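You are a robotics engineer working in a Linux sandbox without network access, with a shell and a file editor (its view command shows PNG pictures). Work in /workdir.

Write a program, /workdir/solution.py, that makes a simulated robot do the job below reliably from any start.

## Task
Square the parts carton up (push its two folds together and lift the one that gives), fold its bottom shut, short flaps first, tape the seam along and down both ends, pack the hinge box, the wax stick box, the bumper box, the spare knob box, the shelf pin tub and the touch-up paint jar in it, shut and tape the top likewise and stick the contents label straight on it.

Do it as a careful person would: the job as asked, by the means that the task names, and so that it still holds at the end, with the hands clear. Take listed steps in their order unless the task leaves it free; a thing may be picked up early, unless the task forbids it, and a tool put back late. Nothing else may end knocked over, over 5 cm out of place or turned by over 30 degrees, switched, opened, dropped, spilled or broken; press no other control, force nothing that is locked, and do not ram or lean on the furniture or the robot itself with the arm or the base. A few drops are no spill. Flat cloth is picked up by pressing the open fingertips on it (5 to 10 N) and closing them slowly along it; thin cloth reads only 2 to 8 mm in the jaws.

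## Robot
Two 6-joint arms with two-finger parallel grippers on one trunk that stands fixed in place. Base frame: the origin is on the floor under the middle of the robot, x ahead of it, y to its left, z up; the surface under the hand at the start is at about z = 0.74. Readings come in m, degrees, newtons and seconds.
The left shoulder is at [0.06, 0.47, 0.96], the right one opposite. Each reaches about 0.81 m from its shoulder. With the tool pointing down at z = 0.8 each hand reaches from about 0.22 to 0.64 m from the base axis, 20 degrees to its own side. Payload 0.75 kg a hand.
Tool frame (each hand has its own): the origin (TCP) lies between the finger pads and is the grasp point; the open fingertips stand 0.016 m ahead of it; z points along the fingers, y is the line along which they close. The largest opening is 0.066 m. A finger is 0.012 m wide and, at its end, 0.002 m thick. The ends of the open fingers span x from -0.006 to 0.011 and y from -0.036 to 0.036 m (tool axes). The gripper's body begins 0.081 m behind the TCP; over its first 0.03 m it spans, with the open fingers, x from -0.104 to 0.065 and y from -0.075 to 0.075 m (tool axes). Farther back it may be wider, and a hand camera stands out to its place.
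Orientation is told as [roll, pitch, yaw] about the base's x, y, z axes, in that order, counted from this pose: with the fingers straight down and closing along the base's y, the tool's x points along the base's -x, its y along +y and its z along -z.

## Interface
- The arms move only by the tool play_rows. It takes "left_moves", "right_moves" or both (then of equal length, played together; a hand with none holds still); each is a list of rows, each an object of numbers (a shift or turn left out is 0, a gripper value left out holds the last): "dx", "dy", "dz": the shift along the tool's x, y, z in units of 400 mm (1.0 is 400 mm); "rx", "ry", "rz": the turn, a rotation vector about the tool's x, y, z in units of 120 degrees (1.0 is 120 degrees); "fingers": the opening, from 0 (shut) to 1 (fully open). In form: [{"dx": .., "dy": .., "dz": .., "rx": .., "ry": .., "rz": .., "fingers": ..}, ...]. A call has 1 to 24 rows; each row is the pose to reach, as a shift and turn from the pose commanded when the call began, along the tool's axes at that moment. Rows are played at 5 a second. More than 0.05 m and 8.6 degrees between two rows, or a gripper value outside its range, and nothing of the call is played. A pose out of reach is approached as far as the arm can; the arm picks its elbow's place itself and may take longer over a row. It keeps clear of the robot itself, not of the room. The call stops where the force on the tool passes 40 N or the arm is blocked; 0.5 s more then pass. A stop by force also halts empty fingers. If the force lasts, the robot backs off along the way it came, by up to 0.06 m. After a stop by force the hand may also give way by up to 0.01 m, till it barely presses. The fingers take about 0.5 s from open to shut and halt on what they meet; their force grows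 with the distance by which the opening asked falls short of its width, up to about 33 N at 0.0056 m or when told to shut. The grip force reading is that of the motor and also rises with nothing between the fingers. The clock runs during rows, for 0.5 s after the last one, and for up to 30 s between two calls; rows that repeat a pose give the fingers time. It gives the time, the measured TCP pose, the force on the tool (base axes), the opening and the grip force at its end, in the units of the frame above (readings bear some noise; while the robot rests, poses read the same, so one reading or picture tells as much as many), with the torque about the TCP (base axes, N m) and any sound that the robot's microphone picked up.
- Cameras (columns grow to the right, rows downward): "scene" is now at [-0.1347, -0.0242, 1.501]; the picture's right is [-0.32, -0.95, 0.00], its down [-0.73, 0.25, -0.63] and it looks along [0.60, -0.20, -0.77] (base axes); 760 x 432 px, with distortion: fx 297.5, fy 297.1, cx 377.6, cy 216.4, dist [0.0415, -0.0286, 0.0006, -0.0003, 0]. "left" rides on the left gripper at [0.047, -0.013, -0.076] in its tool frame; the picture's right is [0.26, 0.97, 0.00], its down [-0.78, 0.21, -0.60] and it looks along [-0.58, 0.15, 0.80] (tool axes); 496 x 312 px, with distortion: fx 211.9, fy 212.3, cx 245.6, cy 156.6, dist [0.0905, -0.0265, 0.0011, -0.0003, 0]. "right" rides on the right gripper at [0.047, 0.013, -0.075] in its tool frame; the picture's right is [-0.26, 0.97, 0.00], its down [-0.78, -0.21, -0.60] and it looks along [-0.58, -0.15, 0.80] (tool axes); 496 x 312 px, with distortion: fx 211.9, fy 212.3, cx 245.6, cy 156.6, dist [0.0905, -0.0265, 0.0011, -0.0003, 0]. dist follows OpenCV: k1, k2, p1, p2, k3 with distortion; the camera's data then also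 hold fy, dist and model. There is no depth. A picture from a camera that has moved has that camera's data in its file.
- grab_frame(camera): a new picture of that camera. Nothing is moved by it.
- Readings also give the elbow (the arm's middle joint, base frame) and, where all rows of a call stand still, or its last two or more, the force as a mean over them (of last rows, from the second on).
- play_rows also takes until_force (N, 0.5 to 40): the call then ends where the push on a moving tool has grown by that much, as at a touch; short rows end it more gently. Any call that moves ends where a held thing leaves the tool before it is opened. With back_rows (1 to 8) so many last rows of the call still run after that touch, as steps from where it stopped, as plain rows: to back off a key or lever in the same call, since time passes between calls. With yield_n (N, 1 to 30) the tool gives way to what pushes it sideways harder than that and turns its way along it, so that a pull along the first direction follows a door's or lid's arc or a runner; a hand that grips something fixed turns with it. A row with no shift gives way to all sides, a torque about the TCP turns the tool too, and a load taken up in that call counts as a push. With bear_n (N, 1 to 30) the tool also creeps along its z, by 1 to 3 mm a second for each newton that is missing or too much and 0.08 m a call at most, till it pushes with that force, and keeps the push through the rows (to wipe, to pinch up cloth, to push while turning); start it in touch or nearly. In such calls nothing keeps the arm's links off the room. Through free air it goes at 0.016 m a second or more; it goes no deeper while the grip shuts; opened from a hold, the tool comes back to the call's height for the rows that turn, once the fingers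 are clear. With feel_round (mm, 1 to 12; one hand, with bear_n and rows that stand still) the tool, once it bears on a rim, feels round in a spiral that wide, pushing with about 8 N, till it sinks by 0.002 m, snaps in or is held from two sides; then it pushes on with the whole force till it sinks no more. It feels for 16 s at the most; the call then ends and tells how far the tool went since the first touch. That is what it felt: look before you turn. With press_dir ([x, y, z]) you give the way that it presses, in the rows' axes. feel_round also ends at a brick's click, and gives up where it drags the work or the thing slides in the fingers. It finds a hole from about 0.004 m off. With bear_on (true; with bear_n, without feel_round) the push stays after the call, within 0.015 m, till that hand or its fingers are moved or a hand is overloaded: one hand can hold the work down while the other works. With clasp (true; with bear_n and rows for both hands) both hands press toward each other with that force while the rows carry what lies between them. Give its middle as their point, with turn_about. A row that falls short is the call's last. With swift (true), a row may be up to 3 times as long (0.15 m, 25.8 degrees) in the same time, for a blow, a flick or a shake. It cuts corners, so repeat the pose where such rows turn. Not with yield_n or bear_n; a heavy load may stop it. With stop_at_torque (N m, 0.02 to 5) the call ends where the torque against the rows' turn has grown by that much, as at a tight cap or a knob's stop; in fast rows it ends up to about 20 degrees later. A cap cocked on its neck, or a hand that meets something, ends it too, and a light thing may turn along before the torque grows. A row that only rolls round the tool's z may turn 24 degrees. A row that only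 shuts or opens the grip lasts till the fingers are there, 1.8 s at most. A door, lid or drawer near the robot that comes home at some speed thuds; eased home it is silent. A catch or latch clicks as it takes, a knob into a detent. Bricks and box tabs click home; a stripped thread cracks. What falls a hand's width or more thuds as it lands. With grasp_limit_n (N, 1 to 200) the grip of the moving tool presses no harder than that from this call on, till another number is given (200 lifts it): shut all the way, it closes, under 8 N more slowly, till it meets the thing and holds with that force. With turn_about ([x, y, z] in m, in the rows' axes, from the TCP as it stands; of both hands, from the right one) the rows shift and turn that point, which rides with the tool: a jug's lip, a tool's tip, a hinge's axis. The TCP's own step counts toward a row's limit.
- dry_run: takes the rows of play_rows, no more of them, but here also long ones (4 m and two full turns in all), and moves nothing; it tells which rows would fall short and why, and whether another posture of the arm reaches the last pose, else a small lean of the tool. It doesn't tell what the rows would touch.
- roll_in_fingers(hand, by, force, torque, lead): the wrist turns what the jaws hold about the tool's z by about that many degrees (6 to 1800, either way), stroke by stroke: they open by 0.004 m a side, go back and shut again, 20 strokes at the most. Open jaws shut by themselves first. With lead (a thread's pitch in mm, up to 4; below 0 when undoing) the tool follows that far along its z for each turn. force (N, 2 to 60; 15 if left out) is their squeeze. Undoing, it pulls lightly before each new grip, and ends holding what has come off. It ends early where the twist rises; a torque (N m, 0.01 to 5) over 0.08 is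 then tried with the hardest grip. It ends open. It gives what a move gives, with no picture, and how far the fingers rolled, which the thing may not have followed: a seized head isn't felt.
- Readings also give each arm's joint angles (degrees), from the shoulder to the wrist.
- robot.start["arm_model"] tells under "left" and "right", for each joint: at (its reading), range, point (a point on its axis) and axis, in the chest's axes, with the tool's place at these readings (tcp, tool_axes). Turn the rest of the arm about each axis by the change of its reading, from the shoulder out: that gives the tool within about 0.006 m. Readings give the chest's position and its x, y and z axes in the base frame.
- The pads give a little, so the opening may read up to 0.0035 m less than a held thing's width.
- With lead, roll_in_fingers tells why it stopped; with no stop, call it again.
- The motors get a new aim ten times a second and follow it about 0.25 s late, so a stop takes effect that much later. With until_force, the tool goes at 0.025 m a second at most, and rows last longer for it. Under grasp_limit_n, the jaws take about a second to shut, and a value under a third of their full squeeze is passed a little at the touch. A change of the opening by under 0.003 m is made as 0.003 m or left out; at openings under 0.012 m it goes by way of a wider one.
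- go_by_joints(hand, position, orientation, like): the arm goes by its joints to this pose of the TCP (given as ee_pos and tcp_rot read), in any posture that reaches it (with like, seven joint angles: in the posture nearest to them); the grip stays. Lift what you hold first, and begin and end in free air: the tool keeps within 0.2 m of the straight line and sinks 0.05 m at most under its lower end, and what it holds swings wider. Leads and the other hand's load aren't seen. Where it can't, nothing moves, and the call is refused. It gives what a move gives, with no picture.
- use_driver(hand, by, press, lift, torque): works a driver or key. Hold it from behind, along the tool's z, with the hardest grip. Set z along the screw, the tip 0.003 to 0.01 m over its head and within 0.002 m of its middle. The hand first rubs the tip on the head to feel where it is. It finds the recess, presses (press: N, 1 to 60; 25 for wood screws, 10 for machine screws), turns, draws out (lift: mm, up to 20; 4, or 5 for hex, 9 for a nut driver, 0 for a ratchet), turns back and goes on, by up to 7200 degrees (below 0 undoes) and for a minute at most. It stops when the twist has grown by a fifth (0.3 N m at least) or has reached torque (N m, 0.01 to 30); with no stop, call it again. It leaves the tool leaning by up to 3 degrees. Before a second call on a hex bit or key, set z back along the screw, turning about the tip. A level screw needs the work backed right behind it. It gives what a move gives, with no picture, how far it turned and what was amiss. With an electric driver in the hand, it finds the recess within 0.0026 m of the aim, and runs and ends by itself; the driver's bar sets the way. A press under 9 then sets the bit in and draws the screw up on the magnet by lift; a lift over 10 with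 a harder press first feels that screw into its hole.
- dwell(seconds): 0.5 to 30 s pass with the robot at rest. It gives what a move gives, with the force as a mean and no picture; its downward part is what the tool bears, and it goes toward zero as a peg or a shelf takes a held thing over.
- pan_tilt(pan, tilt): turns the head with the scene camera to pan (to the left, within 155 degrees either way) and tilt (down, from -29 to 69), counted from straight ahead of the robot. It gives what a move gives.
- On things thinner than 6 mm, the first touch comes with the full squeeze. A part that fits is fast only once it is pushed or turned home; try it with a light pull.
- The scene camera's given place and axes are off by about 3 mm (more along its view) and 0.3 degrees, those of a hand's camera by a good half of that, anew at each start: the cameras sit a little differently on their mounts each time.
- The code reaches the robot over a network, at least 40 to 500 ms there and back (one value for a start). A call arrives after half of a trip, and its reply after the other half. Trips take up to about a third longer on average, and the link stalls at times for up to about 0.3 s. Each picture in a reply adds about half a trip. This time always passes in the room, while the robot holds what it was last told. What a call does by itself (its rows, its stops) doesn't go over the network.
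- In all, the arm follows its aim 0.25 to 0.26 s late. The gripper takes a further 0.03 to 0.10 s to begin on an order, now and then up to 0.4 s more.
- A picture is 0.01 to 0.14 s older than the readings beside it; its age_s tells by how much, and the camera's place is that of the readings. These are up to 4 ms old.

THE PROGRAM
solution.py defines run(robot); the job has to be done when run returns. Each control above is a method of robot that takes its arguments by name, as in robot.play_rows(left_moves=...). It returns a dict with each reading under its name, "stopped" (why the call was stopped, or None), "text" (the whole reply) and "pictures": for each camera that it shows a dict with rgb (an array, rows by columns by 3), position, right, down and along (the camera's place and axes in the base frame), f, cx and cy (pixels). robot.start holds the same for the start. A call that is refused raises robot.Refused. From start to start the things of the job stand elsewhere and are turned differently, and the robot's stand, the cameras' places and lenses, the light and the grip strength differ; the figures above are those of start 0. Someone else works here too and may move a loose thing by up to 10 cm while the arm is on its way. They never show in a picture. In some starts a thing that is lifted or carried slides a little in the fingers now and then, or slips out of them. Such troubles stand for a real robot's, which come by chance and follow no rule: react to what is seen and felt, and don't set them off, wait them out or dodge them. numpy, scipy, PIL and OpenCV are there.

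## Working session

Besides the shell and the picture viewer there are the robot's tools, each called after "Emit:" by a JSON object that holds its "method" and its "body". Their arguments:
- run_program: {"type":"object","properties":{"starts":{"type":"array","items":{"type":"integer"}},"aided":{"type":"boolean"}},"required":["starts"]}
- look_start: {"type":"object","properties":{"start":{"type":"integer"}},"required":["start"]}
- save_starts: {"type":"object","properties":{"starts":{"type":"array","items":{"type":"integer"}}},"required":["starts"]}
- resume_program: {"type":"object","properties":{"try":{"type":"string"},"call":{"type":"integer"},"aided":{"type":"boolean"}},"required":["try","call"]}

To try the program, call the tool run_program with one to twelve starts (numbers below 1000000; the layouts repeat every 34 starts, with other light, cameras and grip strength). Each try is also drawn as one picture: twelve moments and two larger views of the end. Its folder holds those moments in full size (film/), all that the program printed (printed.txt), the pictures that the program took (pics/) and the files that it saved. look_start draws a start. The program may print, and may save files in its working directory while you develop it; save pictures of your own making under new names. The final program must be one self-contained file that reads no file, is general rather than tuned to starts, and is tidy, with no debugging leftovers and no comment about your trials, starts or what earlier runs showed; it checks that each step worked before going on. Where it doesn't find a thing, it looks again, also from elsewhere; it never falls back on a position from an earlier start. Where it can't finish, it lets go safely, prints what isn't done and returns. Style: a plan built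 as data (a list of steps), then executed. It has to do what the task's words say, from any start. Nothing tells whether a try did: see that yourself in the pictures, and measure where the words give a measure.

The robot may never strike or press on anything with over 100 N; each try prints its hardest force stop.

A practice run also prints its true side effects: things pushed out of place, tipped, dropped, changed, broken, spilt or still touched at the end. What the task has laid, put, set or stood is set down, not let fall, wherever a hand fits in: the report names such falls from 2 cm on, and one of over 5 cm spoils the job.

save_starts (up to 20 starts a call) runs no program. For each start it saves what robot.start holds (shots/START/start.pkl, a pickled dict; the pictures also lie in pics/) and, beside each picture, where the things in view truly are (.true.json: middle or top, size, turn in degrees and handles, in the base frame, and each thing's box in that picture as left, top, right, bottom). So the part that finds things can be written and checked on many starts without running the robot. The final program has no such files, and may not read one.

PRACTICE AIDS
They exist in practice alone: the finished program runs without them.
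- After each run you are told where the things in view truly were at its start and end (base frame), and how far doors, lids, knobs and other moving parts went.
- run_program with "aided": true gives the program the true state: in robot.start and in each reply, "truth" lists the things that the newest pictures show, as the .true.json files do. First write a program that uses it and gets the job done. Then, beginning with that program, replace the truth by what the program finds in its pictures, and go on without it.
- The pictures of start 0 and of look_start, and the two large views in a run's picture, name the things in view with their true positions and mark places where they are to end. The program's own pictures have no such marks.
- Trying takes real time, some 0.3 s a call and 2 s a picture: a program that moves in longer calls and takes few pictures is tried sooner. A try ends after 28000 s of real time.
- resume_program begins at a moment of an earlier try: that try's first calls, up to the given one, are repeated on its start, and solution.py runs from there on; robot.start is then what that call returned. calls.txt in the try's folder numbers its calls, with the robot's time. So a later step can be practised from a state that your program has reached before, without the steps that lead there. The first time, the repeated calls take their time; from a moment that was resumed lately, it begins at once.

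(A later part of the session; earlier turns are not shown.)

```bash
cd /workdir && wc -l src/*.py && cat hdr.py && cat solution.py | tail -5 && cat src/core.py
```

```text
    10 src/calib.py
   176 src/cam.py
   109 src/carton.py
   436 src/core.py
    88 src/dev.py
    95 src/dev2.py
   196 src/finding.py
   140 src/old_skills.py
    85 src/plan.py
   669 src/skills.py
    72 src/steps0.py
    51 src/steps1.py
   116 src/things.py
   164 src/vision.py
   192 src/ways.py
   261 src/world.py
  2860 total
for _f in ('core','world','cam','calib','vision','carton','things','finding','ways','skills','plan','dev','dev2'): exec(compile(open(f'/workdir/src/{_f}.py').read(),_f,'exec'))
for _f in ('core','world','cam','calib','vision','carton','things','finding','ways','skills','plan','dev','dev2'): exec(compile(open(f'/workdir/src/{_f}.py').read(),_f,'exec'))
def run(robot):
    devrun(robot)
from collections import namedtuple
from functools import lru_cache
from itertools import chain as one_by_one

import cv2
import numpy as np
from scipy import ndimage
from scipy.optimize import least_squares, minimize
from scipy.sparse.csgraph import dijkstra
from scipy.spatial.distance import cdist
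from scipy.spatial.transform import Rotation

# ---------------------------------------------------------------- geometry

X, Y, Z = np.eye(3)
TABLE = 0.74
DOWN = np.diag([-1.0, 1.0, -1.0])
HANDS = ("left", "right")
OTHER = {"left": "right", "right": "left"}
FULL_OPENING = 0.066


class Trouble(Exception):
    """A step could not be done."""


class OutOfReach(Trouble):
    """The arm cannot take that pose."""


class Slipped(Trouble):
    """What the hand held has left it."""


def vec(*a):
    return np.array(a, float)


def unit(v):
    return np.asarray(v, float) / np.linalg.norm(v)


def rot(axis, degrees):
    return Rotation.from_rotvec(unit(axis) * np.radians(degrees)).as_matrix()


def turn_of(R):
    """Rotation vector of R, in degrees."""
    return Rotation.from_matrix(R).as_rotvec(degrees=True)


def turned(vector):
    return Rotation.from_rotvec(vector, degrees=True).as_matrix()


def heading(degrees):
    return vec(np.cos(np.radians(degrees)), np.sin(np.radians(degrees)), 0)


def azimuth(v):
    return float(np.degrees(np.arctan2(v[1], v[0])))


def wrap(degrees, period=360.0):
    return (degrees + period / 2) % period - period / 2


def frame(z, y):
    """Tool axes with the fingers along z, closing along y."""
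    z = unit(z)
    y = unit(y - np.dot(y, z) * z)
    return np.column_stack([np.cross(y, z), y, z])


def aim(az, down, roll=0.0):
    """Tool axes pointing toward azimuth az and down; at roll 0 the hand camera is underneath."""
    return rot(Z, az) @ rot(Y, 90 + down) @ rot(Z, roll)


def between(a, b, k):
    return a[0] + (b[0] - a[0]) * k, a[1] @ turned(turn_of(a[1].T @ b[1]) * k)


def steps_needed(a, b, step, turn):
    far = max(np.linalg.norm(b[0] - a[0]) / step, np.linalg.norm(turn_of(a[1].T @ b[1])) / turn)
    return max(1, int(np.ceil(far - 1e-6)))


# ---------------------------------------------------------------- arm kinematics

NOMINAL = {"left": (vec(0.06, 0.47, 0.96), np.eye(3)), "right": (vec(0.06, -0.47, 0.96), np.eye(3))}
MOUNT = dict(NOMINAL)  # where the shoulders truly are; set by the calibration
ELBOW = vec(0.0595, 0.0, 0.3)
UPPER_ARM, ELBOW_LEAN = np.linalg.norm(ELBOW), np.arctan2(ELBOW[0], ELBOW[2])
FOREARM, WRIST_TO_TCP = 0.3, 0.1997
JOINT_RANGE = np.radians([[-175, 175], [-104, 70], [2, 178], [-175, 175], [-105, 126], [-175, 175]])
JOINT_SIGN = {"left": vec(-1, 1, 1, -1, 1, -1), "right": np.ones(6)}
JOINT_FRICTION = np.radians([0.17, 1.0, 0.5, 0.15, 0.23, 0.2])
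JOINT_STIFFNESS = vec(170, 230, 200, 60, 110, 25)


def about_z(a):
    c, s = np.cos(a), np.sin(a)
    return np.array([[c, -s, 0], [s, c, 0], [0, 0, 1]])


def about_y(a):
    c, s = np.cos(a), np.sin(a)
    return np.array([[c, 0, s], [0, 1, 0], [-s, 0, c]])


def chain(hand, q, mounts=MOUNT):
    """Point and axis of each joint, and the tool pose."""
    shoulder, base = mounts[hand]
    R0 = base @ about_z(q[0])
    R1 = R0 @ about_y(q[1])
    R2 = R1 @ about_y(q[2])
    R3 = R2 @ about_z(q[3])
    R = R3 @ about_y(q[4]) @ about_z(q[5])
    elbow = shoulder + R1 @ ELBOW
    wrist = elbow + FOREARM * R2[:, 2]
    points = np.array([shoulder, shoulder, elbow, wrist, wrist, wrist])
    axes = np.array([base[:, 2], R0[:, 1], R0[:, 1], R2[:, 2], R3[:, 1], R[:, 2]])
    return points, axes, (wrist + WRIST_TO_TCP * R[:, 2], R)


def fk(hand, q, mounts=MOUNT):
    return chain(hand, q, mounts)[2]


def ik(hand, p, R, near=None):
    """Joint angles for a tool pose, in the wrist posture nearest to `near`."""
    shoulder, base = MOUNT[hand]
    w = (p - WRIST_TO_TCP * R[:, 2] - shoulder) @ base
    cosine = (w @ w - UPPER_ARM ** 2 - FOREARM ** 2) / (2 * UPPER_ARM * FOREARM)
    if abs(cosine) > 1:
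        raise OutOfReach(f"the {hand} arm does not reach {np.round(p, 3)}")
    bend = np.arccos(cosine)
    q0 = np.arctan2(w[1], w[0])
    q1 = (np.arctan2(np.hypot(w[0], w[1]), w[2]) - ELBOW_LEAN
          - np.arctan2(FOREARM * np.sin(bend), UPPER_ARM + FOREARM * cosine))
    q2 = bend + ELBOW_LEAN
    W = (base @ about_z(q0) @ about_y(q1 + q2)).T @ R
    q3, q4, q5 = np.arctan2(W[1, 2], W[0, 2]), np.arccos(np.clip(W[2, 2], -1, 1)), np.arctan2(W[2, 1], -W[2, 0])
    q = vec(q0, q1, q2, q3, q4, q5)
    if near is None:
        return q
    return min((q, other_wrist(q)), key=lambda s: np.abs(s - near).sum())


def other_wrist(q):
    """The second wrist posture that gives the same tool pose."""
    return vec(*q[:3], q[3] - np.copysign(np.pi, q[3]), -q[4], q[5] - np.copysign(np.pi, q[5]))


def densify(poses, step=0.03, turn=6.5):
    out = [poses[0]]
    for a, b in zip(poses, poses[1:]):
        n = steps_needed(a, b, step, turn)
        out += [between(a, b, (i + 1) / n) for i in range(n)]
    return out


def joints_along(hand, poses, q):
    path = []
    for p, R in poses:
        before, q = q, ik(hand, p, R, near=q)
        if np.abs(q - before).max() > 0.9 or np.any(q < JOINT_RANGE[:, 0]) or np.any(q > JOINT_RANGE[:, 1]):
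            raise OutOfReach(f"the {hand} arm's joints cannot follow to {np.round(p, 3)}")
        path.append(q)
    return path


def postures_for(hand, poses):
    """The joint paths that follow all the poses, as (margin, path), best first."""
    poses, found = densify([pose[:2] for pose in poses]), []
    first = ik(hand, *poses[0])
    for q in (first, other_wrist(first)):
        try:
            path = joints_along(hand, poses, q)
            found.append((min(map(joint_margin, path)), path))
        except OutOfReach:
            pass
    if not found:
        raise OutOfReach(f"the {hand} arm cannot follow the way from {np.round(poses[0][0], 3)}")
    return sorted(found, key=lambda f: -f[0])


def joint_margin(q):
    """Degrees left to the nearest joint limit, full stretch or straight wrist."""
    left = min((q - JOINT_RANGE[:, 0]).min(), (JOINT_RANGE[:, 1] - q).min(), q[2] - ELBOW_LEAN - 0.12, abs(q[4]) - 0.1)
    return float(np.degrees(left))


def joint_torques(hand, q, force, at):
    points, axes, _ = chain(hand, q)
    return np.cross(axes, at - points) @ force


def sag(hand, q, load):
    """How far the soft joints give under the arm's own weight and a load (newtons, place in the tool frame)."""
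    points, axes, (p, R) = chain(hand, q)
    own = (joint_torques(hand, q, -5.5 * Z, points[2]) * [0, 1, 0, 0, 0, 0]
           + joint_torques(hand, q, -6.9 * Z, (points[2] + points[3]) / 2) * [0, 1, 1, 0, 0, 0]
           + joint_torques(hand, q, -8.8 * Z, points[3] + 0.08 * R[:, 2]))
    give = np.radians(own * [0, 0.2, 0.17, 0, 0, 0] + [0, -0.72, -0.58, 0, 0, 0])
    return give + joint_torques(hand, q, -load[0] * Z, p + R @ load[1]) / JOINT_STIFFNESS


# ---------------------------------------------------------------- motion

NO_LOAD = (0.0, np.zeros(3))


def halted(reply):
    return bool(reply["stopped"]) or "now the measured one" in reply["text"]


class Arm:
    """One arm's state. Poses are true ones: the readings corrected by the calibrated joint offsets."""

    def __init__(self, hand, reply):
        self.hand = hand
        self.offset = np.zeros(6)
        self.load = NO_LOAD
        self.point = np.zeros(3)
        self.read(reply)
        self.resync()

    def read(self, reply):
        hand = self.hand
        angles = np.radians(np.delete(reply[hand + "_joint angles"], 2))
        self.angles = angles * JOINT_SIGN[hand]
        self.reading = (np.array(reply[hand + "_ee_pos"], float),
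                        Rotation.from_euler("xyz", reply[hand + "_tcp_rot"], degrees=True).as_matrix() @ DOWN)
        self.opening = reply[hand + "_opening"]
        self.force = np.array(reply[hand + "_contact_force"], float)

    def resync(self):
        """Take the measured pose as the commanded one, as the robot does after a stop."""
        self.sent = self.reading
        self.goal = self.q
        self.trim = np.zeros(6)
        self.push = np.zeros(3)

    @property
    def pose(self):
        (p0, R0), (p1, R1) = fk(self.hand, self.angles, NOMINAL), fk(self.hand, self.angles + self.offset)
        return self.reading[0] + p1 - p0, R1 @ R0.T @ self.reading[1]

    @property
    def q(self):
        rough = self.angles + self.offset
        try:
            fine = ik(self.hand, *self.pose, near=rough)
        except OutOfReach:
            return rough
        return fine if np.abs(fine - rough).max() < 0.006 else rough

    @property
    def target(self):
        return fk(self.hand, self.goal)

    def command(self, q, lead, push):
        """The pose to send so that the soft joints come to q while the tool pushes; lead overcomes their friction."""
        c = q - self.offset - sag(self.hand, q, self.load) + self.trim + lead * JOINT_FRICTION
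        p, R = fk(self.hand, q)
        c += joint_torques(self.hand, q, push, p + R @ self.point) / JOINT_STIFFNESS
        c[2] = max(c[2], ELBOW_LEAN + 0.08)
        return fk(self.hand, np.clip(c, JOINT_RANGE[:, 0] + 0.01, JOINT_RANGE[:, 1] - 0.01), NOMINAL)

    def commands(self, path, start, pushes):
        lead, out = np.zeros(6), []
        for before, q, push in zip([start] + path, path, pushes):
            lead = np.clip(lead + (q - before) / np.radians(0.12), -1, 1)
            out.append(self.command(q, lead, push))
        return out + [out[-1], self.command(path[-1], np.zeros(6), pushes[-1])]


class Rig:
    """Moves both arms and takes pictures."""

    def __init__(self, robot):
        self.robot = robot
        self.arm = {hand: Arm(hand, robot.start) for hand in HANDS}
        self.reply = robot.start
        self.held = {hand: None for hand in HANDS}
        self.camera_fix = {name: np.zeros(6) for name in ("scene",) + HANDS}

    def call(self, name, **arguments):
        reply = getattr(self.robot, name)(**arguments)
        if "left_ee_pos" in reply:
            self.reply = reply
            for arm in self.arm.values():
                arm.read(reply)
        return reply

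    def pose(self, hand):
        return self.arm[hand].pose

    def target(self, hand):
        return self.arm[hand].target

    def send(self, poses, fingers, **options):
        """Play commanded poses (hand: list); False if the robot stopped or fell short."""
        rows = {hand: [] for hand in poses}
        for k in range(len(next(iter(poses.values())))):
            last = {hand: rows[hand][-1] if k else self.arm[hand].sent for hand in poses}
            n = max(steps_needed(last[hand], poses[hand][k], 0.048, 8.3) for hand in poses)
            for hand in poses:
                rows[hand] += [between(last[hand], poses[hand][k], (i + 1) / n) for i in range(n)]
        for first in range(0, len(next(iter(rows.values()))), 24):
            moves = {}
            for hand in rows:
                p0, R0 = self.arm[hand].sent
                moves[hand + "_moves"] = [
                    dict(zip(("dx", "dy", "dz", "rx", "ry", "rz"),
                             np.r_[R0.T @ (p - p0) / 0.4, turn_of(R0.T @ R) / 120].tolist()),
                         **({} if fingers.get(hand) is None else {"fingers": float(fingers[hand])}))
                    for p, R in rows[hand][first:first + 24]]
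            reply = self.call("play_rows", **moves, **options)
            for hand in rows:
                if halted(reply):
                    self.arm[hand].resync()
                else:
                    self.arm[hand].sent = rows[hand][first:first + 24][-1]
            if halted(reply):
                self.check_grips()
                return False
            short = [hand for hand in rows if hand + " hand out of reach" in reply["text"]]
            for hand in short:
                self.arm[hand].resync()
                self.by_joints(hand, self.arm[hand].goal)
            if short:
                return False
        return True

    def follow(self, paths, fingers=None, start=None, pushes=None, **options):
        """Follow joint paths (hand: list of joint vectors) of equal length."""
        poses = {}
        for hand, path in paths.items():
            arm = self.arm[hand]
            push = pushes[hand] if pushes else [np.zeros(3)] * len(path)
            poses[hand] = arm.commands(path, (start or {}).get(hand, arm.goal), push)
            arm.goal, arm.push = path[-1], push[-1]
        return self.send(poses, fingers or {}, **options)

    def trace(self, ways, step=0.03, turn=6.5, fingers=None, **options):
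        """Move straight through waypoints, both hands in step. A waypoint is a pose, with or without a force to exert."""
        dense, pushes = {hand: [] for hand in ways}, {hand: [] for hand in ways}
        last = {hand: (*self.target(hand), self.arm[hand].push) for hand in ways}
        for k in range(len(next(iter(ways.values())))):
            new = {hand: (*ways[hand][k], np.zeros(3))[:3] for hand in ways}
            n = max(max(steps_needed(last[hand], new[hand], step, turn), int(np.linalg.norm(new[hand][2] - last[hand][2]) / 5))
                    for hand in ways)
            for hand in ways:
                dense[hand] += [between(last[hand], new[hand], (i + 1) / n) for i in range(n)]
                pushes[hand] += list(np.linspace(last[hand][2], new[hand][2], n + 1)[1:])
            last = new
        paths = {hand: joints_along(hand, dense[hand], self.arm[hand].goal) for hand in ways}
        return self.follow(paths, fingers, pushes=pushes, **options)

    def go(self, hand, p=None, R=None, fingers=None, **options):
        now = self.target(hand)
        pose = (now[0] if p is None else np.asarray(p, float), now[1] if R is None else R)
        return self.trace({hand: [pose]}, fingers={hand: fingers}, **options)

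    def shift(self, hand, by, **options):
        return self.go(hand, self.target(hand)[0] + by, **options)

    def swing_path(self, hand, q, least=1):
        q0 = self.arm[hand].goal
        n = max(least, int(np.degrees(np.abs(q - q0).max()) / 9) + 1)
        while True:
            path = [q0 + (q - q0) * k / n for k in range(n + 1)]
            poses = [fk(hand, s) for s in path]
            if all(steps_needed(a, b, 0.036, 7.0) == 1 for a, b in zip(poses, poses[1:])):
                return path[1:]
            n += 1 + n // 8

    def swing(self, poses, fingers=None, **options):
        """Move by the joints to poses (hand: pose)."""
        goals = {hand: ik(hand, *pose) for hand, pose in poses.items()}
        n = max(len(self.swing_path(hand, q)) for hand, q in goals.items())
        paths = {hand: self.swing_path(hand, q, n) for hand, q in goals.items()}
        n = max(map(len, paths.values()))
        return self.follow({hand: path + path[-1:] * (n - len(path)) for hand, path in paths.items()}, fingers, **options)

    def by_joints(self, hand, q):
        """Go straight by the joints, also through a straight wrist; None if the robot refuses."""
        arm = self.arm[hand]
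        p, R = arm.command(q, np.zeros(6), np.zeros(3))
        like = np.insert(np.degrees(q - arm.offset) * JOINT_SIGN[hand], 2, 0.0)
        try:
            reply = self.call("go_by_joints", hand=hand, position=p.tolist(), like=like.tolist(),
                              orientation=Rotation.from_matrix(R @ DOWN.T).as_euler("xyz", degrees=True).tolist())
        except self.robot.Refused:
            return None
        arm.sent, arm.goal = (p, R), q
        if halted(reply):
            arm.resync()
            self.check_grips()
        return not halted(reply)

    def check_grips(self):
        for hand in HANDS:
            if self.held[hand] is not None and f"({hand} hand): the held thing left" in self.reply["text"]:
                self.let_go(hand)
                raise Slipped(f"something slipped out of the {hand} hand")

    def let_go(self, hand):
        self.held[hand], self.arm[hand].load, self.arm[hand].point = None, NO_LOAD, np.zeros(3)

    def settle(self, hand, within=0.002, tries=3):
        """In free air: work off what is left between the target and the measured pose."""
        arm = self.arm[hand]
        for attempt in range(tries):
            (p, R), (p1, R1) = arm.pose, arm.target
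            if np.linalg.norm(p1 - p) < within and np.linalg.norm(turn_of(R1 @ R.T)) < 0.7:
                break
            q = arm.q
            arm.trim = np.clip(arm.trim + (0.8 if attempt else 0.6) * (arm.goal - q), -0.05, 0.05)
            if not self.follow({hand: [arm.goal]}, start={hand: q}):
                break

    def grip(self, hand, opening, rows=4, **options):
        """Set the fingers (0 shut, 1 open) and return their opening in metres."""
        self.send({hand: [self.arm[hand].sent] * rows}, {hand: min(opening, 1.0)}, **options)
        return self.arm[hand].opening

    def picture(self, camera):
        view = View(self.call("grab_frame", camera=camera)["pictures"][camera])
        if camera in HANDS:
            view.carry(self.arm[camera].reading, self.pose(camera))
        view.p, view.R = view.adjusted(self.camera_fix[camera])
        return view
```

```bash
cd /workdir && cat src/world.py src/carton.py src/things.py
```

```text
# ---------------------------------------------------------------- what the arms must keep clear of

def block(centre, size, R=np.eye(3)):
    return np.asarray(centre, float), R, np.asarray(size, float) / 2


def stacked(blocks):
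    return tuple(np.array(part) for part in zip(*blocks))


def distances(points, stack):
    """Distance from each point to the nearest of the stacked blocks."""
    centre, R, half = stack
    beyond = np.abs((points[None] - centre[:, None]) @ R) - half[:, None]
    return (np.sqrt((np.maximum(beyond, 0) ** 2).sum(2)) + np.minimum(beyond.max(2), 0)).min(0)


def gap_to(balls, stack):
    return float((distances(balls[0], stack) - balls[1]).min())


FINGER_BALLS = 16


@lru_cache(256)
def gripper_balls(hand, opening):
    """The gripper as balls (x, y, z, radius) in the tool frame, the fingers' first."""
    finger = [(0.002, 0.0, 0.011, 0.004), (0.002, 0.0, 0.0, 0.006), (0.001, 0.002, -0.015, 0.008), (0.0, 0.004, -0.032, 0.011),
              (-0.006, 0.008, -0.05, 0.013), (0.006, 0.008, -0.05, 0.013), (-0.012, 0.01, -0.068, 0.014), (0.012, 0.01, -0.068, 0.014)]
    balls = [(x, side * (opening / 2 + y), z, r) for x, y, z, r in finger for side in (1, -1)]
    balls += [(x, y, z, 0.008) for x in (-0.025, 0.0, 0.025) for y in np.linspace(-0.067, 0.067, 8) for z in (-0.089, -0.105)]
    balls += [(0.047, -0.013 if hand == "left" else 0.013, -0.088, 0.018), (-0.08, 0.0, -0.105, 0.027), (-0.05, 0.0, -0.13, 0.018),
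              (0.0, 0.0, -0.135, 0.036), (0.0, 0.0, -0.17, 0.036)]
    return np.array(balls)


def arm_balls(hand, q, opening, held=None, mounts=MOUNT):
    """Centres and radii of balls that fill the arm and what it holds (balls in the tool frame)."""
    points, _, (p, R) = chain(hand, q, mounts)
    tool = gripper_balls(hand, round(opening, 3))
    if held is not None:
        tool = np.vstack([tool, held])
    fore = points[3] + np.linspace(0, 1, 8)[:, None] * (points[2] - points[3])
    upper = points[2] + np.linspace(0.2, 0.8, 4)[:, None] * (points[1] - points[2])
    return (np.vstack([p + tool[:, :3] @ R.T, fore, upper]),
            np.r_[tool[:, 3], 0.036, 0.036, 0.036, 0.034, 0.034, 0.04, 0.05, 0.055, [0.045] * 4])


def gap_between(a, b):
    return float((cdist(a[0], b[0]) - a[1][:, None] - b[1]).min())


CAMERA_PLACE = {"left": vec(0.047, -0.013, -0.076), "right": vec(0.047, 0.013, -0.076)}
CAMERA_AXIS = {"left": vec(-0.4, 0.1, 0.91), "right": vec(-0.4, -0.1, 0.91)}
ROBOT_BLOCKS = [block((-0.12, 0, 0.72), (0.6, 1.2, 0.2)), block((-0.17, 0, 1.25), (0.14, 0.14, 0.9)),
                block((0.04, 0.47, 0.85), (0.2, 0.18, 0.1)), block((0.04, -0.47, 0.85), (0.2, 0.18, 0.1))]


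ROBOT_STACK = stacked(ROBOT_BLOCKS)


def shortest_way(nodes, free):
    """The cheapest chain of joint vectors from nodes[0] to nodes[1] such that free(a, b) holds for each leg, or None."""
    nodes = np.array(nodes)
    weighted = nodes * [1.6, 1.8, 1.3, 0.6, 0.7, 0.4]
    cost = cdist(weighted, weighted) + 0.12 + 0.8 * (np.outer(nodes[:, 4], nodes[:, 4]) < 0)
    checked = set()
    for _ in range(600):
        length, before = dijkstra(cost, indices=1, return_predecessors=True)
        if np.isinf(length[0]):
            break
        way = [0]
        while way[-1] != 1:
            way.append(before[way[-1]])
        for a, b in zip(way, way[1:]):
            if (a, b) not in checked and not free(nodes[a], nodes[b]):
                cost[a, b] = cost[b, a] = np.inf
                break
            checked.add((a, b))
        else:
            return list(nodes[way])
    return None


def way_points(hand, start, goal, rng, count):
    """Postures worth passing: above and behind both ends, and others raised between them."""
    found = []
    for q in (start, goal):
        p, R = fk(hand, q)
        for shift in (0.05 * Z, 0.11 * Z, 0.2 * Z, -0.05 * R[:, 2], 0.06 * Z - 0.06 * R[:, 2], 0.13 * Z - 0.1 * R[:, 2]):
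            try:
                found.append(ik(hand, p + shift, R, near=q))
            except OutOfReach:
                pass
        found += [q + [0, -0.2, 0, 0, 0, 0], q + [0, -0.45, 0.2, 0, 0, 0]]
    found += [start + (goal - start) * k + [0, -up, up / 3, 0, 0, 0] for k in (0.3, 0.5, 0.7) for up in (0.2, 0.45)]
    found += [start + (goal - start) * rng.random() + rng.normal(0, 1, 6) * [0.3, 0.25, 0.3, 0.4, 0.4, 0.5] + [0, -0.25, 0, 0, 0, 0]
              for _ in range(count)]
    return [q for q in found if joint_margin(q) > 6]


def best_of(options, ratings, enough):
    """The option with the best least rating; ratings(option) yields them. The search is content with less as it goes on."""
    best = -0.5, None
    for count, option in enumerate(options):
        least = np.inf
        for rating in ratings(option):
            least = min(least, rating)
            if least <= best[0]:
                break
        else:
            best = least, option
        if best[0] >= enough * 0.997 ** count:
            break
    if count > 6 or not isinstance(option, int): print('  best', round(best[0], 4), count)  # DEV
    return best


def places_round(x, y, yaw, reach, turns):
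    """Places and yaws near these, the nearest first."""
    options = [(dx, dy, turn) for dx in np.arange(reach[0], reach[1], 0.012) for dy in np.arange(reach[2], reach[3], 0.015) for turn in turns]
    return [(vec(x + dx, y + dy, TABLE), yaw + turn) for dx, dy, turn in sorted(options, key=lambda o: np.linalg.norm(o * vec(1, 1, 0.003)))]


class Planner(Rig):
    """A rig that knows what stands around it."""

    def __init__(self, robot):
        super().__init__(robot)
        self.things = {"robot": ROBOT_BLOCKS, "bench": [block((0.8, 0, TABLE - 0.05), (1.2, 3.0, 0.1))]}
        self.rng = np.random.default_rng(0)

    def balls(self, hand, q=None, opening=None, as_read=False):
        arm = self.arm[hand]
        q, opening = arm.goal if q is None else q, arm.opening if opening is None else opening
        return arm_balls(hand, q - as_read * arm.offset, opening, self.held[hand], NOMINAL if as_read else MOUNT)

    def look(self, camera):
        view = self.picture(camera)
        balls = [arm_balls(hand, arm.q, arm.opening) for hand, arm in self.arm.items()]
        return Sight(view, [np.concatenate(parts) for parts in zip(*balls)])

    def blocks(self, skip=()):
        return [b for name, group in self.things.items() if name not in skip for b in group]

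    def gauge(self, hand, opening=None, skip=(), other=True, more=()):
        """A function of the joint angles: the least distance from the arm to the things and to the other arm.

        The robot guards its own body by the joints' readings, so that is checked for the readings as well."""
        stack = stacked(self.blocks(skip) + list(more))
        mate_true, mate_read = self.balls(OTHER[hand]), self.balls(OTHER[hand], as_read=True)

        def room(q):
            true, read = self.balls(hand, q, opening), self.balls(hand, q, opening, True)
            least = min(gap_to(true, stack), gap_to(read, ROBOT_STACK))
            least = min(least, (true[0][FINGER_BALLS:, 2] - true[1][FINGER_BALLS:]).min() - TABLE)
            return min(least, gap_between(true, mate_true) - 0.005, gap_between(read, mate_read)) if other else least

        return room

    def rate(self, hand, way, fingers, skip=(), more=()):
        """How much room there is along a way, a degree to a joint's limit counting as 1.5 mm."""
        try:
            margin, path = postures_for(hand, way)[0]
        except OutOfReach:
            return -1.0
        room = self.gauge(hand, fingers * FULL_OPENING, skip, False, more)
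        return min(0.0015 * margin, *map(room, path[::-2] + path[:1]))

    @staticmethod
    def reach(hand, way):
        """Like rate, for the joints alone."""
        try:
            return 0.0015 * postures_for(hand, way)[0][0]
        except OutOfReach:
            return -1.0

    def rate_both(self, ways, fingers, skip=()):
        """Like rate, for both hands moving in step."""
        least = min(self.rate(hand, ways[hand], fingers[hand], skip) for hand in HANDS)
        for poses in zip(*(ways[hand] for hand in HANDS)) if least > 0 else ():
            for as_read in (False, True):
                least = min(least, 0.004 + gap_between(*(self.balls(hand, ik(hand, *pose[:2]), fingers[hand] * FULL_OPENING, as_read)
                                                         for hand, pose in zip(HANDS, poses))))
        return least

    def clearance(self, points, skip=()):
        return float(distances(points, stacked(self.blocks(("bench", "carton") + skip))).min())

    def transfer(self, hand, q, fingers=None):
        """Bring the arm to joint angles q through free air."""
        arm = self.arm[hand]
        if fingers is not None and fingers * FULL_OPENING < arm.opening - 0.003:
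            self.grip(hand, fingers, 2)
        room = self.gauge(hand, arm.opening if fingers is None else fingers * FULL_OPENING)
        for count in (0, 30, 80, 80):
            ends = [(self.balls(hand, s)[0], min(room(s), 0.03) - 0.003) for s in (arm.goal, q)]

            def fits(s):
                centres = self.balls(hand, s)[0]
                return room(s) >= min([0.03] + [least + 0.15 * np.abs(centres - end).max() for end, least in ends])

            def free(a, b):
                n = int(np.abs(self.balls(hand, a)[0] - self.balls(hand, b)[0]).max() / 0.015 + np.abs(a - b).max() / 0.2) + 2
                return all(fits(a + (b - a) * k / n) for k in sorted(range(1, n), key=lambda k: -(k & -k)))

            way = shortest_way([arm.goal, q] + list(filter(fits, way_points(hand, arm.goal, q, self.rng, count))), free)
            if way and all(self.leg(hand, b, fingers) for b in way[1:]):
                return
        raise Trouble(f"the {hand} arm finds no free way")

    def leg(self, hand, q, fingers):
        """Go straight by the joints; where the wrist is nearly straight, rows cannot tell the joints' way."""
        path = self.swing_path(hand, q)
        bent = [abs(s[4]) > 0.2 for s in [self.arm[hand].goal] + path]
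        first = 0
        while first < len(path):
            last = first + 1
            if bent[first] and bent[last]:
                while last < len(path) and bent[last + 1]:
                    last += 1
                went = self.follow({hand: path[first:last]}, {hand: fingers})
            else:
                while last < len(path) and not bent[last] and (last < first + 6 or abs(path[last - 1][4]) < 0.12):
                    last += 1
                went = self.by_joints(hand, path[last - 1])
                if went is None:
                    went = self.follow({hand: path[first:last]}, {hand: fingers})
            if not went or np.abs(self.arm[hand].q - self.arm[hand].goal).max() > 0.3:
                self.arm[hand].goal = self.arm[hand].q
                return False
            first = last
        if fingers is not None and abs(fingers * FULL_OPENING - self.arm[hand].opening) > 0.004:
            self.grip(hand, fingers, 2)
        return True

    def make_ready(self, hand, poses, fingers=None):
        """Go to the first of the poses, in the wrist posture that can follow them all."""
        now = self.arm[hand].goal
        _, path = max(postures_for(hand, poses), key=lambda f: min(f[0], 10) - np.abs(f[1][0] - now).sum())
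        self.transfer(hand, path[0], fingers)

    def view_from(self, hand, eye, point):
        """Take a picture of a point with a hand's camera from about the place `eye`."""
        now, room, options = self.arm[hand].goal, self.gauge(hand, FULL_OPENING), []
        along = unit(point - eye)
        for spin in range(0, 360, 20):
            R = rot(along, spin) @ frame(along, np.cross(Z + 0.01 * X, along)) @ frame(CAMERA_AXIS[hand], Y).T
            try:
                first = ik(hand, eye - R @ CAMERA_PLACE[hand], R)
            except OutOfReach:
                continue
            options += [(np.abs(q - now).sum(), q) for q in (first, other_wrist(first))
                        if joint_margin(q) > 8 and room(q) > 0.025]
        if not options:
            raise OutOfReach(f"the {hand} camera cannot look from {np.round(eye, 2)}")
        self.transfer(hand, min(options, key=lambda option: option[0])[1], 1)
        self.call("dwell", seconds=0.5)
        return self.look(hand)


# ---------------------------------------------------------------- the carton

LENGTH, WIDTH, HEIGHT, BOARD = 0.24, 0.17, 0.101, 0.004
LONG_FLAP, SHORT_FLAP = 0.085, 0.082


def tip(p, R):
    """The tool pose that puts the fingertips at p."""
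    return p - 0.016 * R[:, 2], R


# The dark lines on the flat carton: the slots between its flaps, its creases and the edges that face the robot.
FLAT_LINES = np.array([(x, y, TABLE + z) for x, y, z in (
    (-0.035, 0.052, 0.011), (-0.035, 0.128, 0.011), (-0.035, -0.052, 0.011), (-0.035, -0.128, 0.011),
    (-0.2, 0.047, 0.008), (-0.04, 0.047, 0.012), (-0.2, -0.047, 0.008), (-0.04, -0.047, 0.012),
    (-0.03, 0.051, 0.013), (0.2, 0.051, 0.013), (-0.03, -0.051, 0.013), (0.2, -0.051, 0.013),
    (-0.2, -0.134, 0.005), (0.2, -0.136, 0.007), (-0.206, -0.13, 0.004), (-0.206, 0.13, 0.004))])


class Flat:
    """The carton lying flat: its middle and the direction from its left fold to its right one."""

    def __init__(self, middle, yaw):
        self.middle, self.yaw, self.along = vec(*middle[:2], TABLE), yaw, heading(yaw)

    def at(self, along, across=0.0, up=0.0):
        return self.middle + rot(Z, self.yaw) @ vec(along, across, up)

    def surface(self):
        return np.array([self.at(x, y, 0.007) for x, y, _ in border((LENGTH + WIDTH, 0.272))])

    def blocks(self):
        return [block(self.at(0, 0, 0.007), (LENGTH + WIDTH, 0.272, 0.014), rot(Z, self.yaw))]


LYING, ON_FLAPS, UPRIGHT = "lying on its side", "standing on its open flaps", "standing on its bottom"


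class Carton:
    """The opened carton: the place of its middle, its long direction, how it stands, and its upper flaps' angles.

    Lying, its upper end is the one toward the robot. Shear is by how much its corners are off the square."""

    def __init__(self, place, yaw, stance, flaps=(0, 0), shear=0.0):
        self.yaw, self.stance, self.flaps, self.shear = yaw, stance, tuple(flaps), shear
        level = {LYING: 0.002 + (WIDTH + 0.002) / 2 * np.cos(np.radians(shear)), ON_FLAPS: 0.137, UPRIGHT: 0.052}[stance]
        self.centre, self.along = vec(*place[:2], TABLE + level), heading(yaw)
        self.up = heading(yaw - 90) if stance == LYING else Z
        self.across = np.cross(self.up, self.along)
        self.slant = rot(self.up, -shear) @ self.across

    def at(self, along, across, up=0.0):
        """A point given from the middle of the upper rim."""
        return self.centre + along * self.along + across * self.slant + (HEIGHT / 2 + up) * self.up

    def with_flaps(self, short, long):
        return Carton(self.centre, self.yaw, self.stance, (short, long), self.shear)

    def hinge(self, kind, side):
        """Middle of an upper flap's crease, and the way in which that flap folds."""
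        if kind == "short":
            return self.at(side * (LENGTH / 2 + 0.001), 0, -BOARD), side * np.cross(self.up, self.slant)
        return self.at(0, side * (WIDTH / 2 + 0.001)), -side * self.across

    def sides(self):
        """For each wall: its crease, its axes, its width and depth, and its flap's axes and length."""
        for kind, span, reach, angle in zip(("short", "long"), (WIDTH, LENGTH), (SHORT_FLAP, LONG_FLAP), self.flaps):
            for side in (1, -1):
                hinge, inward = self.hinge(kind, side)
                axes = np.column_stack([inward, np.cross(self.up, inward), self.up])
                depth = (hinge - self.centre) @ self.up + (0.052 if self.stance == UPRIGHT else HEIGHT / 2 + reach)
                yield hinge, axes, span, depth, rot(axes[:, 1], angle) @ axes, reach

    def blocks(self):
        return [b for hinge, axes, span, depth, flap, reach in self.sides()
                for b in (block(hinge - depth / 2 * self.up, (BOARD, span, depth), axes),
                          block(hinge + reach / 2 * flap[:, 2], (BOARD, span - 0.005, reach), flap))]

    def points(self):
        """For each wall, both ends of its foot, of its crease and of its flap's free edge."""
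        out = []
        for hinge, axes, span, depth, flap, reach in self.sides():
            outside, half = hinge - 0.003 * axes[:, 0], (span / 2 + 0.003) * axes[:, 1]
            edge = hinge + reach * flap[:, 2] - 0.001 * flap[:, 0]
            out += [middle + end * half for middle in (outside - depth * self.up, outside, edge) for end in (1, -1)]
        return np.array(out)

    def edges(self):
        """Those that can be seen as edges, as pairs of indices into points()."""
        pairs = []
        for wall in range(4):
            angle, covered = self.flaps[wall // 2], wall < 2 and self.flaps[1] > 70
            own = [(0, 1), (0, 2)] + ([(2, 3)] if angle > 25 else []) + ([] if covered or wall > 1 and angle > 80 else [(2, 4), (3, 5), (4, 5)])
            pairs += [(6 * wall + a, 6 * wall + b) for a, b in own]
        return pairs

    def surface(self):
        """Points spread over all its edges."""
        points = self.points()
        return np.vstack([np.linspace(points[6 * wall + a], points[6 * wall + b], 9)
                          for wall in range(4) for a, b in ((0, 1), (0, 2), (2, 3), (2, 4), (4, 5))])


def on_flap(hinge, inward, angle, radius, off=0.0):
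    """The point at radius from a flap's crease, off its outer face, when it is folded by angle."""
    c, s = np.cos(np.radians(angle)), np.sin(np.radians(angle))
    return hinge + radius * (c * Z + s * inward) + off * (s * Z - c * inward)


# ---------------------------------------------------------------- the other things of the job

HINGES, WAX, BUMPERS, KNOB, TUB, JAR = ("hinge box", "wax stick box", "bumper box", "spare knob box", "shelf pin tub",
                                        "touch-up paint jar")
ITEMS = {HINGES: ("blue", (0.078, 0.044, 0.040)), WAX: ("orange", (0.075, 0.032, 0.022)), BUMPERS: ("yellow", (0.062, 0.040, 0.020)),
         KNOB: ("green", (0.046, 0.042, 0.040)), TUB: ("grey", (0.041, 0.041, 0.034)), JAR: ("dark", (0.041, 0.041, 0.042))}


class Item:
    """A thing to pack: the middle of its underside and the direction of its length."""

    def __init__(self, name, foot, yaw, size=None):
        self.name, self.foot, self.yaw = name, np.array(foot, float), yaw
        self.tint, self.round = ITEMS[name][0], name in (TUB, JAR)
        self.size = vec(*ITEMS[name][1]) if size is None else size

    def blocks(self):
        middle = self.foot + self.size[2] / 2 * Z
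        if self.round:
            return [block(middle, self.size * [0.92, 0.38, 1], rot(Z, a)) for a in (0, 45, 90, 135)]
        return [block(middle, self.size, rot(Z, self.yaw))]

    def points(self):
        if self.round:
            return np.vstack([ring(self.foot, 0.019), ring(self.foot + self.size[2] * Z, 0.0205)])
        return corners(self.blocks()[0])

    def symmetries(self):
        turns = range(0, 360, 20) if self.round else range(0, 360, 90 if self.name == KNOB else 180)
        return [Item(self.name, self.foot, wrap(self.yaw + turn), self.size[[1, 0, 2]] if turn % 180 == 90 else self.size) for turn in turns]

    def fingers(self, spare):
        return min(1.0, (self.size[1] + spare) / FULL_OPENING)

    def grip(self, tilt, along=0.0):
        """Tool pose in the item's frame, closing across it and leaning back along it by tilt."""
        return vec(along, 0, max(0.0195, self.size[2] - 0.015)), rot(Y, -tilt) @ DOWN

    def balls(self, grip):
        r = min(self.size[1:]) / 2
        reach = self.size / 2 - r
        centres = np.array([vec(x, y, self.size[2] / 2) for x in (-reach[0], 0, reach[0]) for y in (-reach[1], reach[1])])
        return np.column_stack([(centres - grip[0]) @ grip[1], np.full(len(centres), 1.15 * r)])


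Berth = namedtuple("Berth", "first last across level tilts offset")
BERTHS = {WAX: Berth(-0.066, -0.079, 0.004, 0.007, (-12, -6), 0.0225), BUMPERS: Berth(0.072, 0.086, -0.008, 0.007, (36, 42), -0.016),
          HINGES: Berth(0.002, 0.002, -0.042, 0.006, (8, 14, 20), 0), JAR: Berth(-0.022, -0.022, 0.042, 0.005, (4, 11, 17), 0),
          TUB: Berth(0.044, 0.028, 0.042, 0.006, (20, 26), 0), KNOB: Berth(0.002, 0.002, -0.042, 0.046, (8, 14, 21), 0)}


def packing_grips(item):
    return [item.grip(tilt, BERTHS[item.name].offset) for tilt in BERTHS[item.name].tilts]


def square_grips(item):
    return [item.grip(tilt) for tilt in (0, 15, -15, 28, -28, 40, 50)]


def slanting_grips(item):
    """Grips for the edge of an arm's reach: the item rights itself between the fingers."""
    return [(p + abs(side) * 0.0002 * Z, rot(Z, turn) @ rot(X, side) @ axes)
            for p, axes in map(item.grip, (20, 35, 48)) for turn in (-30, -15, 0, 15, 30) for side in (-14, 0, 14)]


def placed(grip, origin, axes):
    """The tool pose for a grip on a thing whose frame has this origin and these axes."""
    return origin + axes @ grip[0], axes @ grip[1]


def raised(pose, by):
    return pose[0] + by * Z, pose[1]


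LABEL, LABEL_LEVEL, LABEL_ACROSS = vec(0.114, 0.076), TABLE + 0.075, 0.044


class Feeder:
    """The label feeder, given by the middle of its label and the direction from the label's free edge inward."""

    def __init__(self, middle, yaw):
        self.middle, self.yaw, self.axes = vec(*middle[:2], LABEL_LEVEL), yaw, rot(Z, yaw)

    def blocks(self):
        return [block(self.middle + self.axes @ vec(0.026, 0, -0.0375), (0.12, 0.12, 0.075), self.axes)]

    def label_blocks(self):
        return [block(self.middle, (*LABEL, 0.002), self.axes)]


ROLLER, HUB, RIM, GUN_LEVEL = vec(0.2355, -0.0348, 0), vec(0.128, 0.0286, 0.024), vec(0.128, 0.0795, -0.029), TABLE + 0.029
GUN_RED = np.vstack([ring(HUB, 0.0353)] + [corners(block((0.0075, 0, 0), (0.1245, *size))) for size in ((0.018, 0.027), (0.011, 0.034))])
GUN_GRIP = (vec(0.056, 0, 0.003), aim(0, 90, 180))
GUN_BALLS = np.array([(x, 0, 0, 0.018) for x in np.linspace(-0.05, 0.08, 6)]
                     + [(*(HUB * [1, 1, 0] + 0.025 * heading(a)), 0.03) for a in range(0, 360, 60)]
                     + [(0.2376, -0.0348, z, 0.0125) for z in (-0.016, 0, 0.016)] + [(0.2, -0.02, 0, 0.02)])


def in_tool(balls, grip):
    return np.column_stack([(balls[:, :3] - grip[0]) @ grip[1], balls[:, 3]])


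GUN_HELD = in_tool(GUN_BALLS, GUN_GRIP)


class Gun:
    """The tape gun lying on its side: the middle of its handle and the direction from there toward the roller."""

    def __init__(self, handle, yaw):
        self.handle, self.yaw, self.axes = vec(*handle[:2], GUN_LEVEL), yaw, rot(Z, yaw)

    def blocks(self):
        return [block(self.handle + self.axes @ centre, size, self.axes)
                for centre, size in ((vec(0.01, 0, 0), (0.14, 0.02, 0.036)), (vec(0.165, 0.017, 0), (0.17, 0.125, 0.058)))]
```

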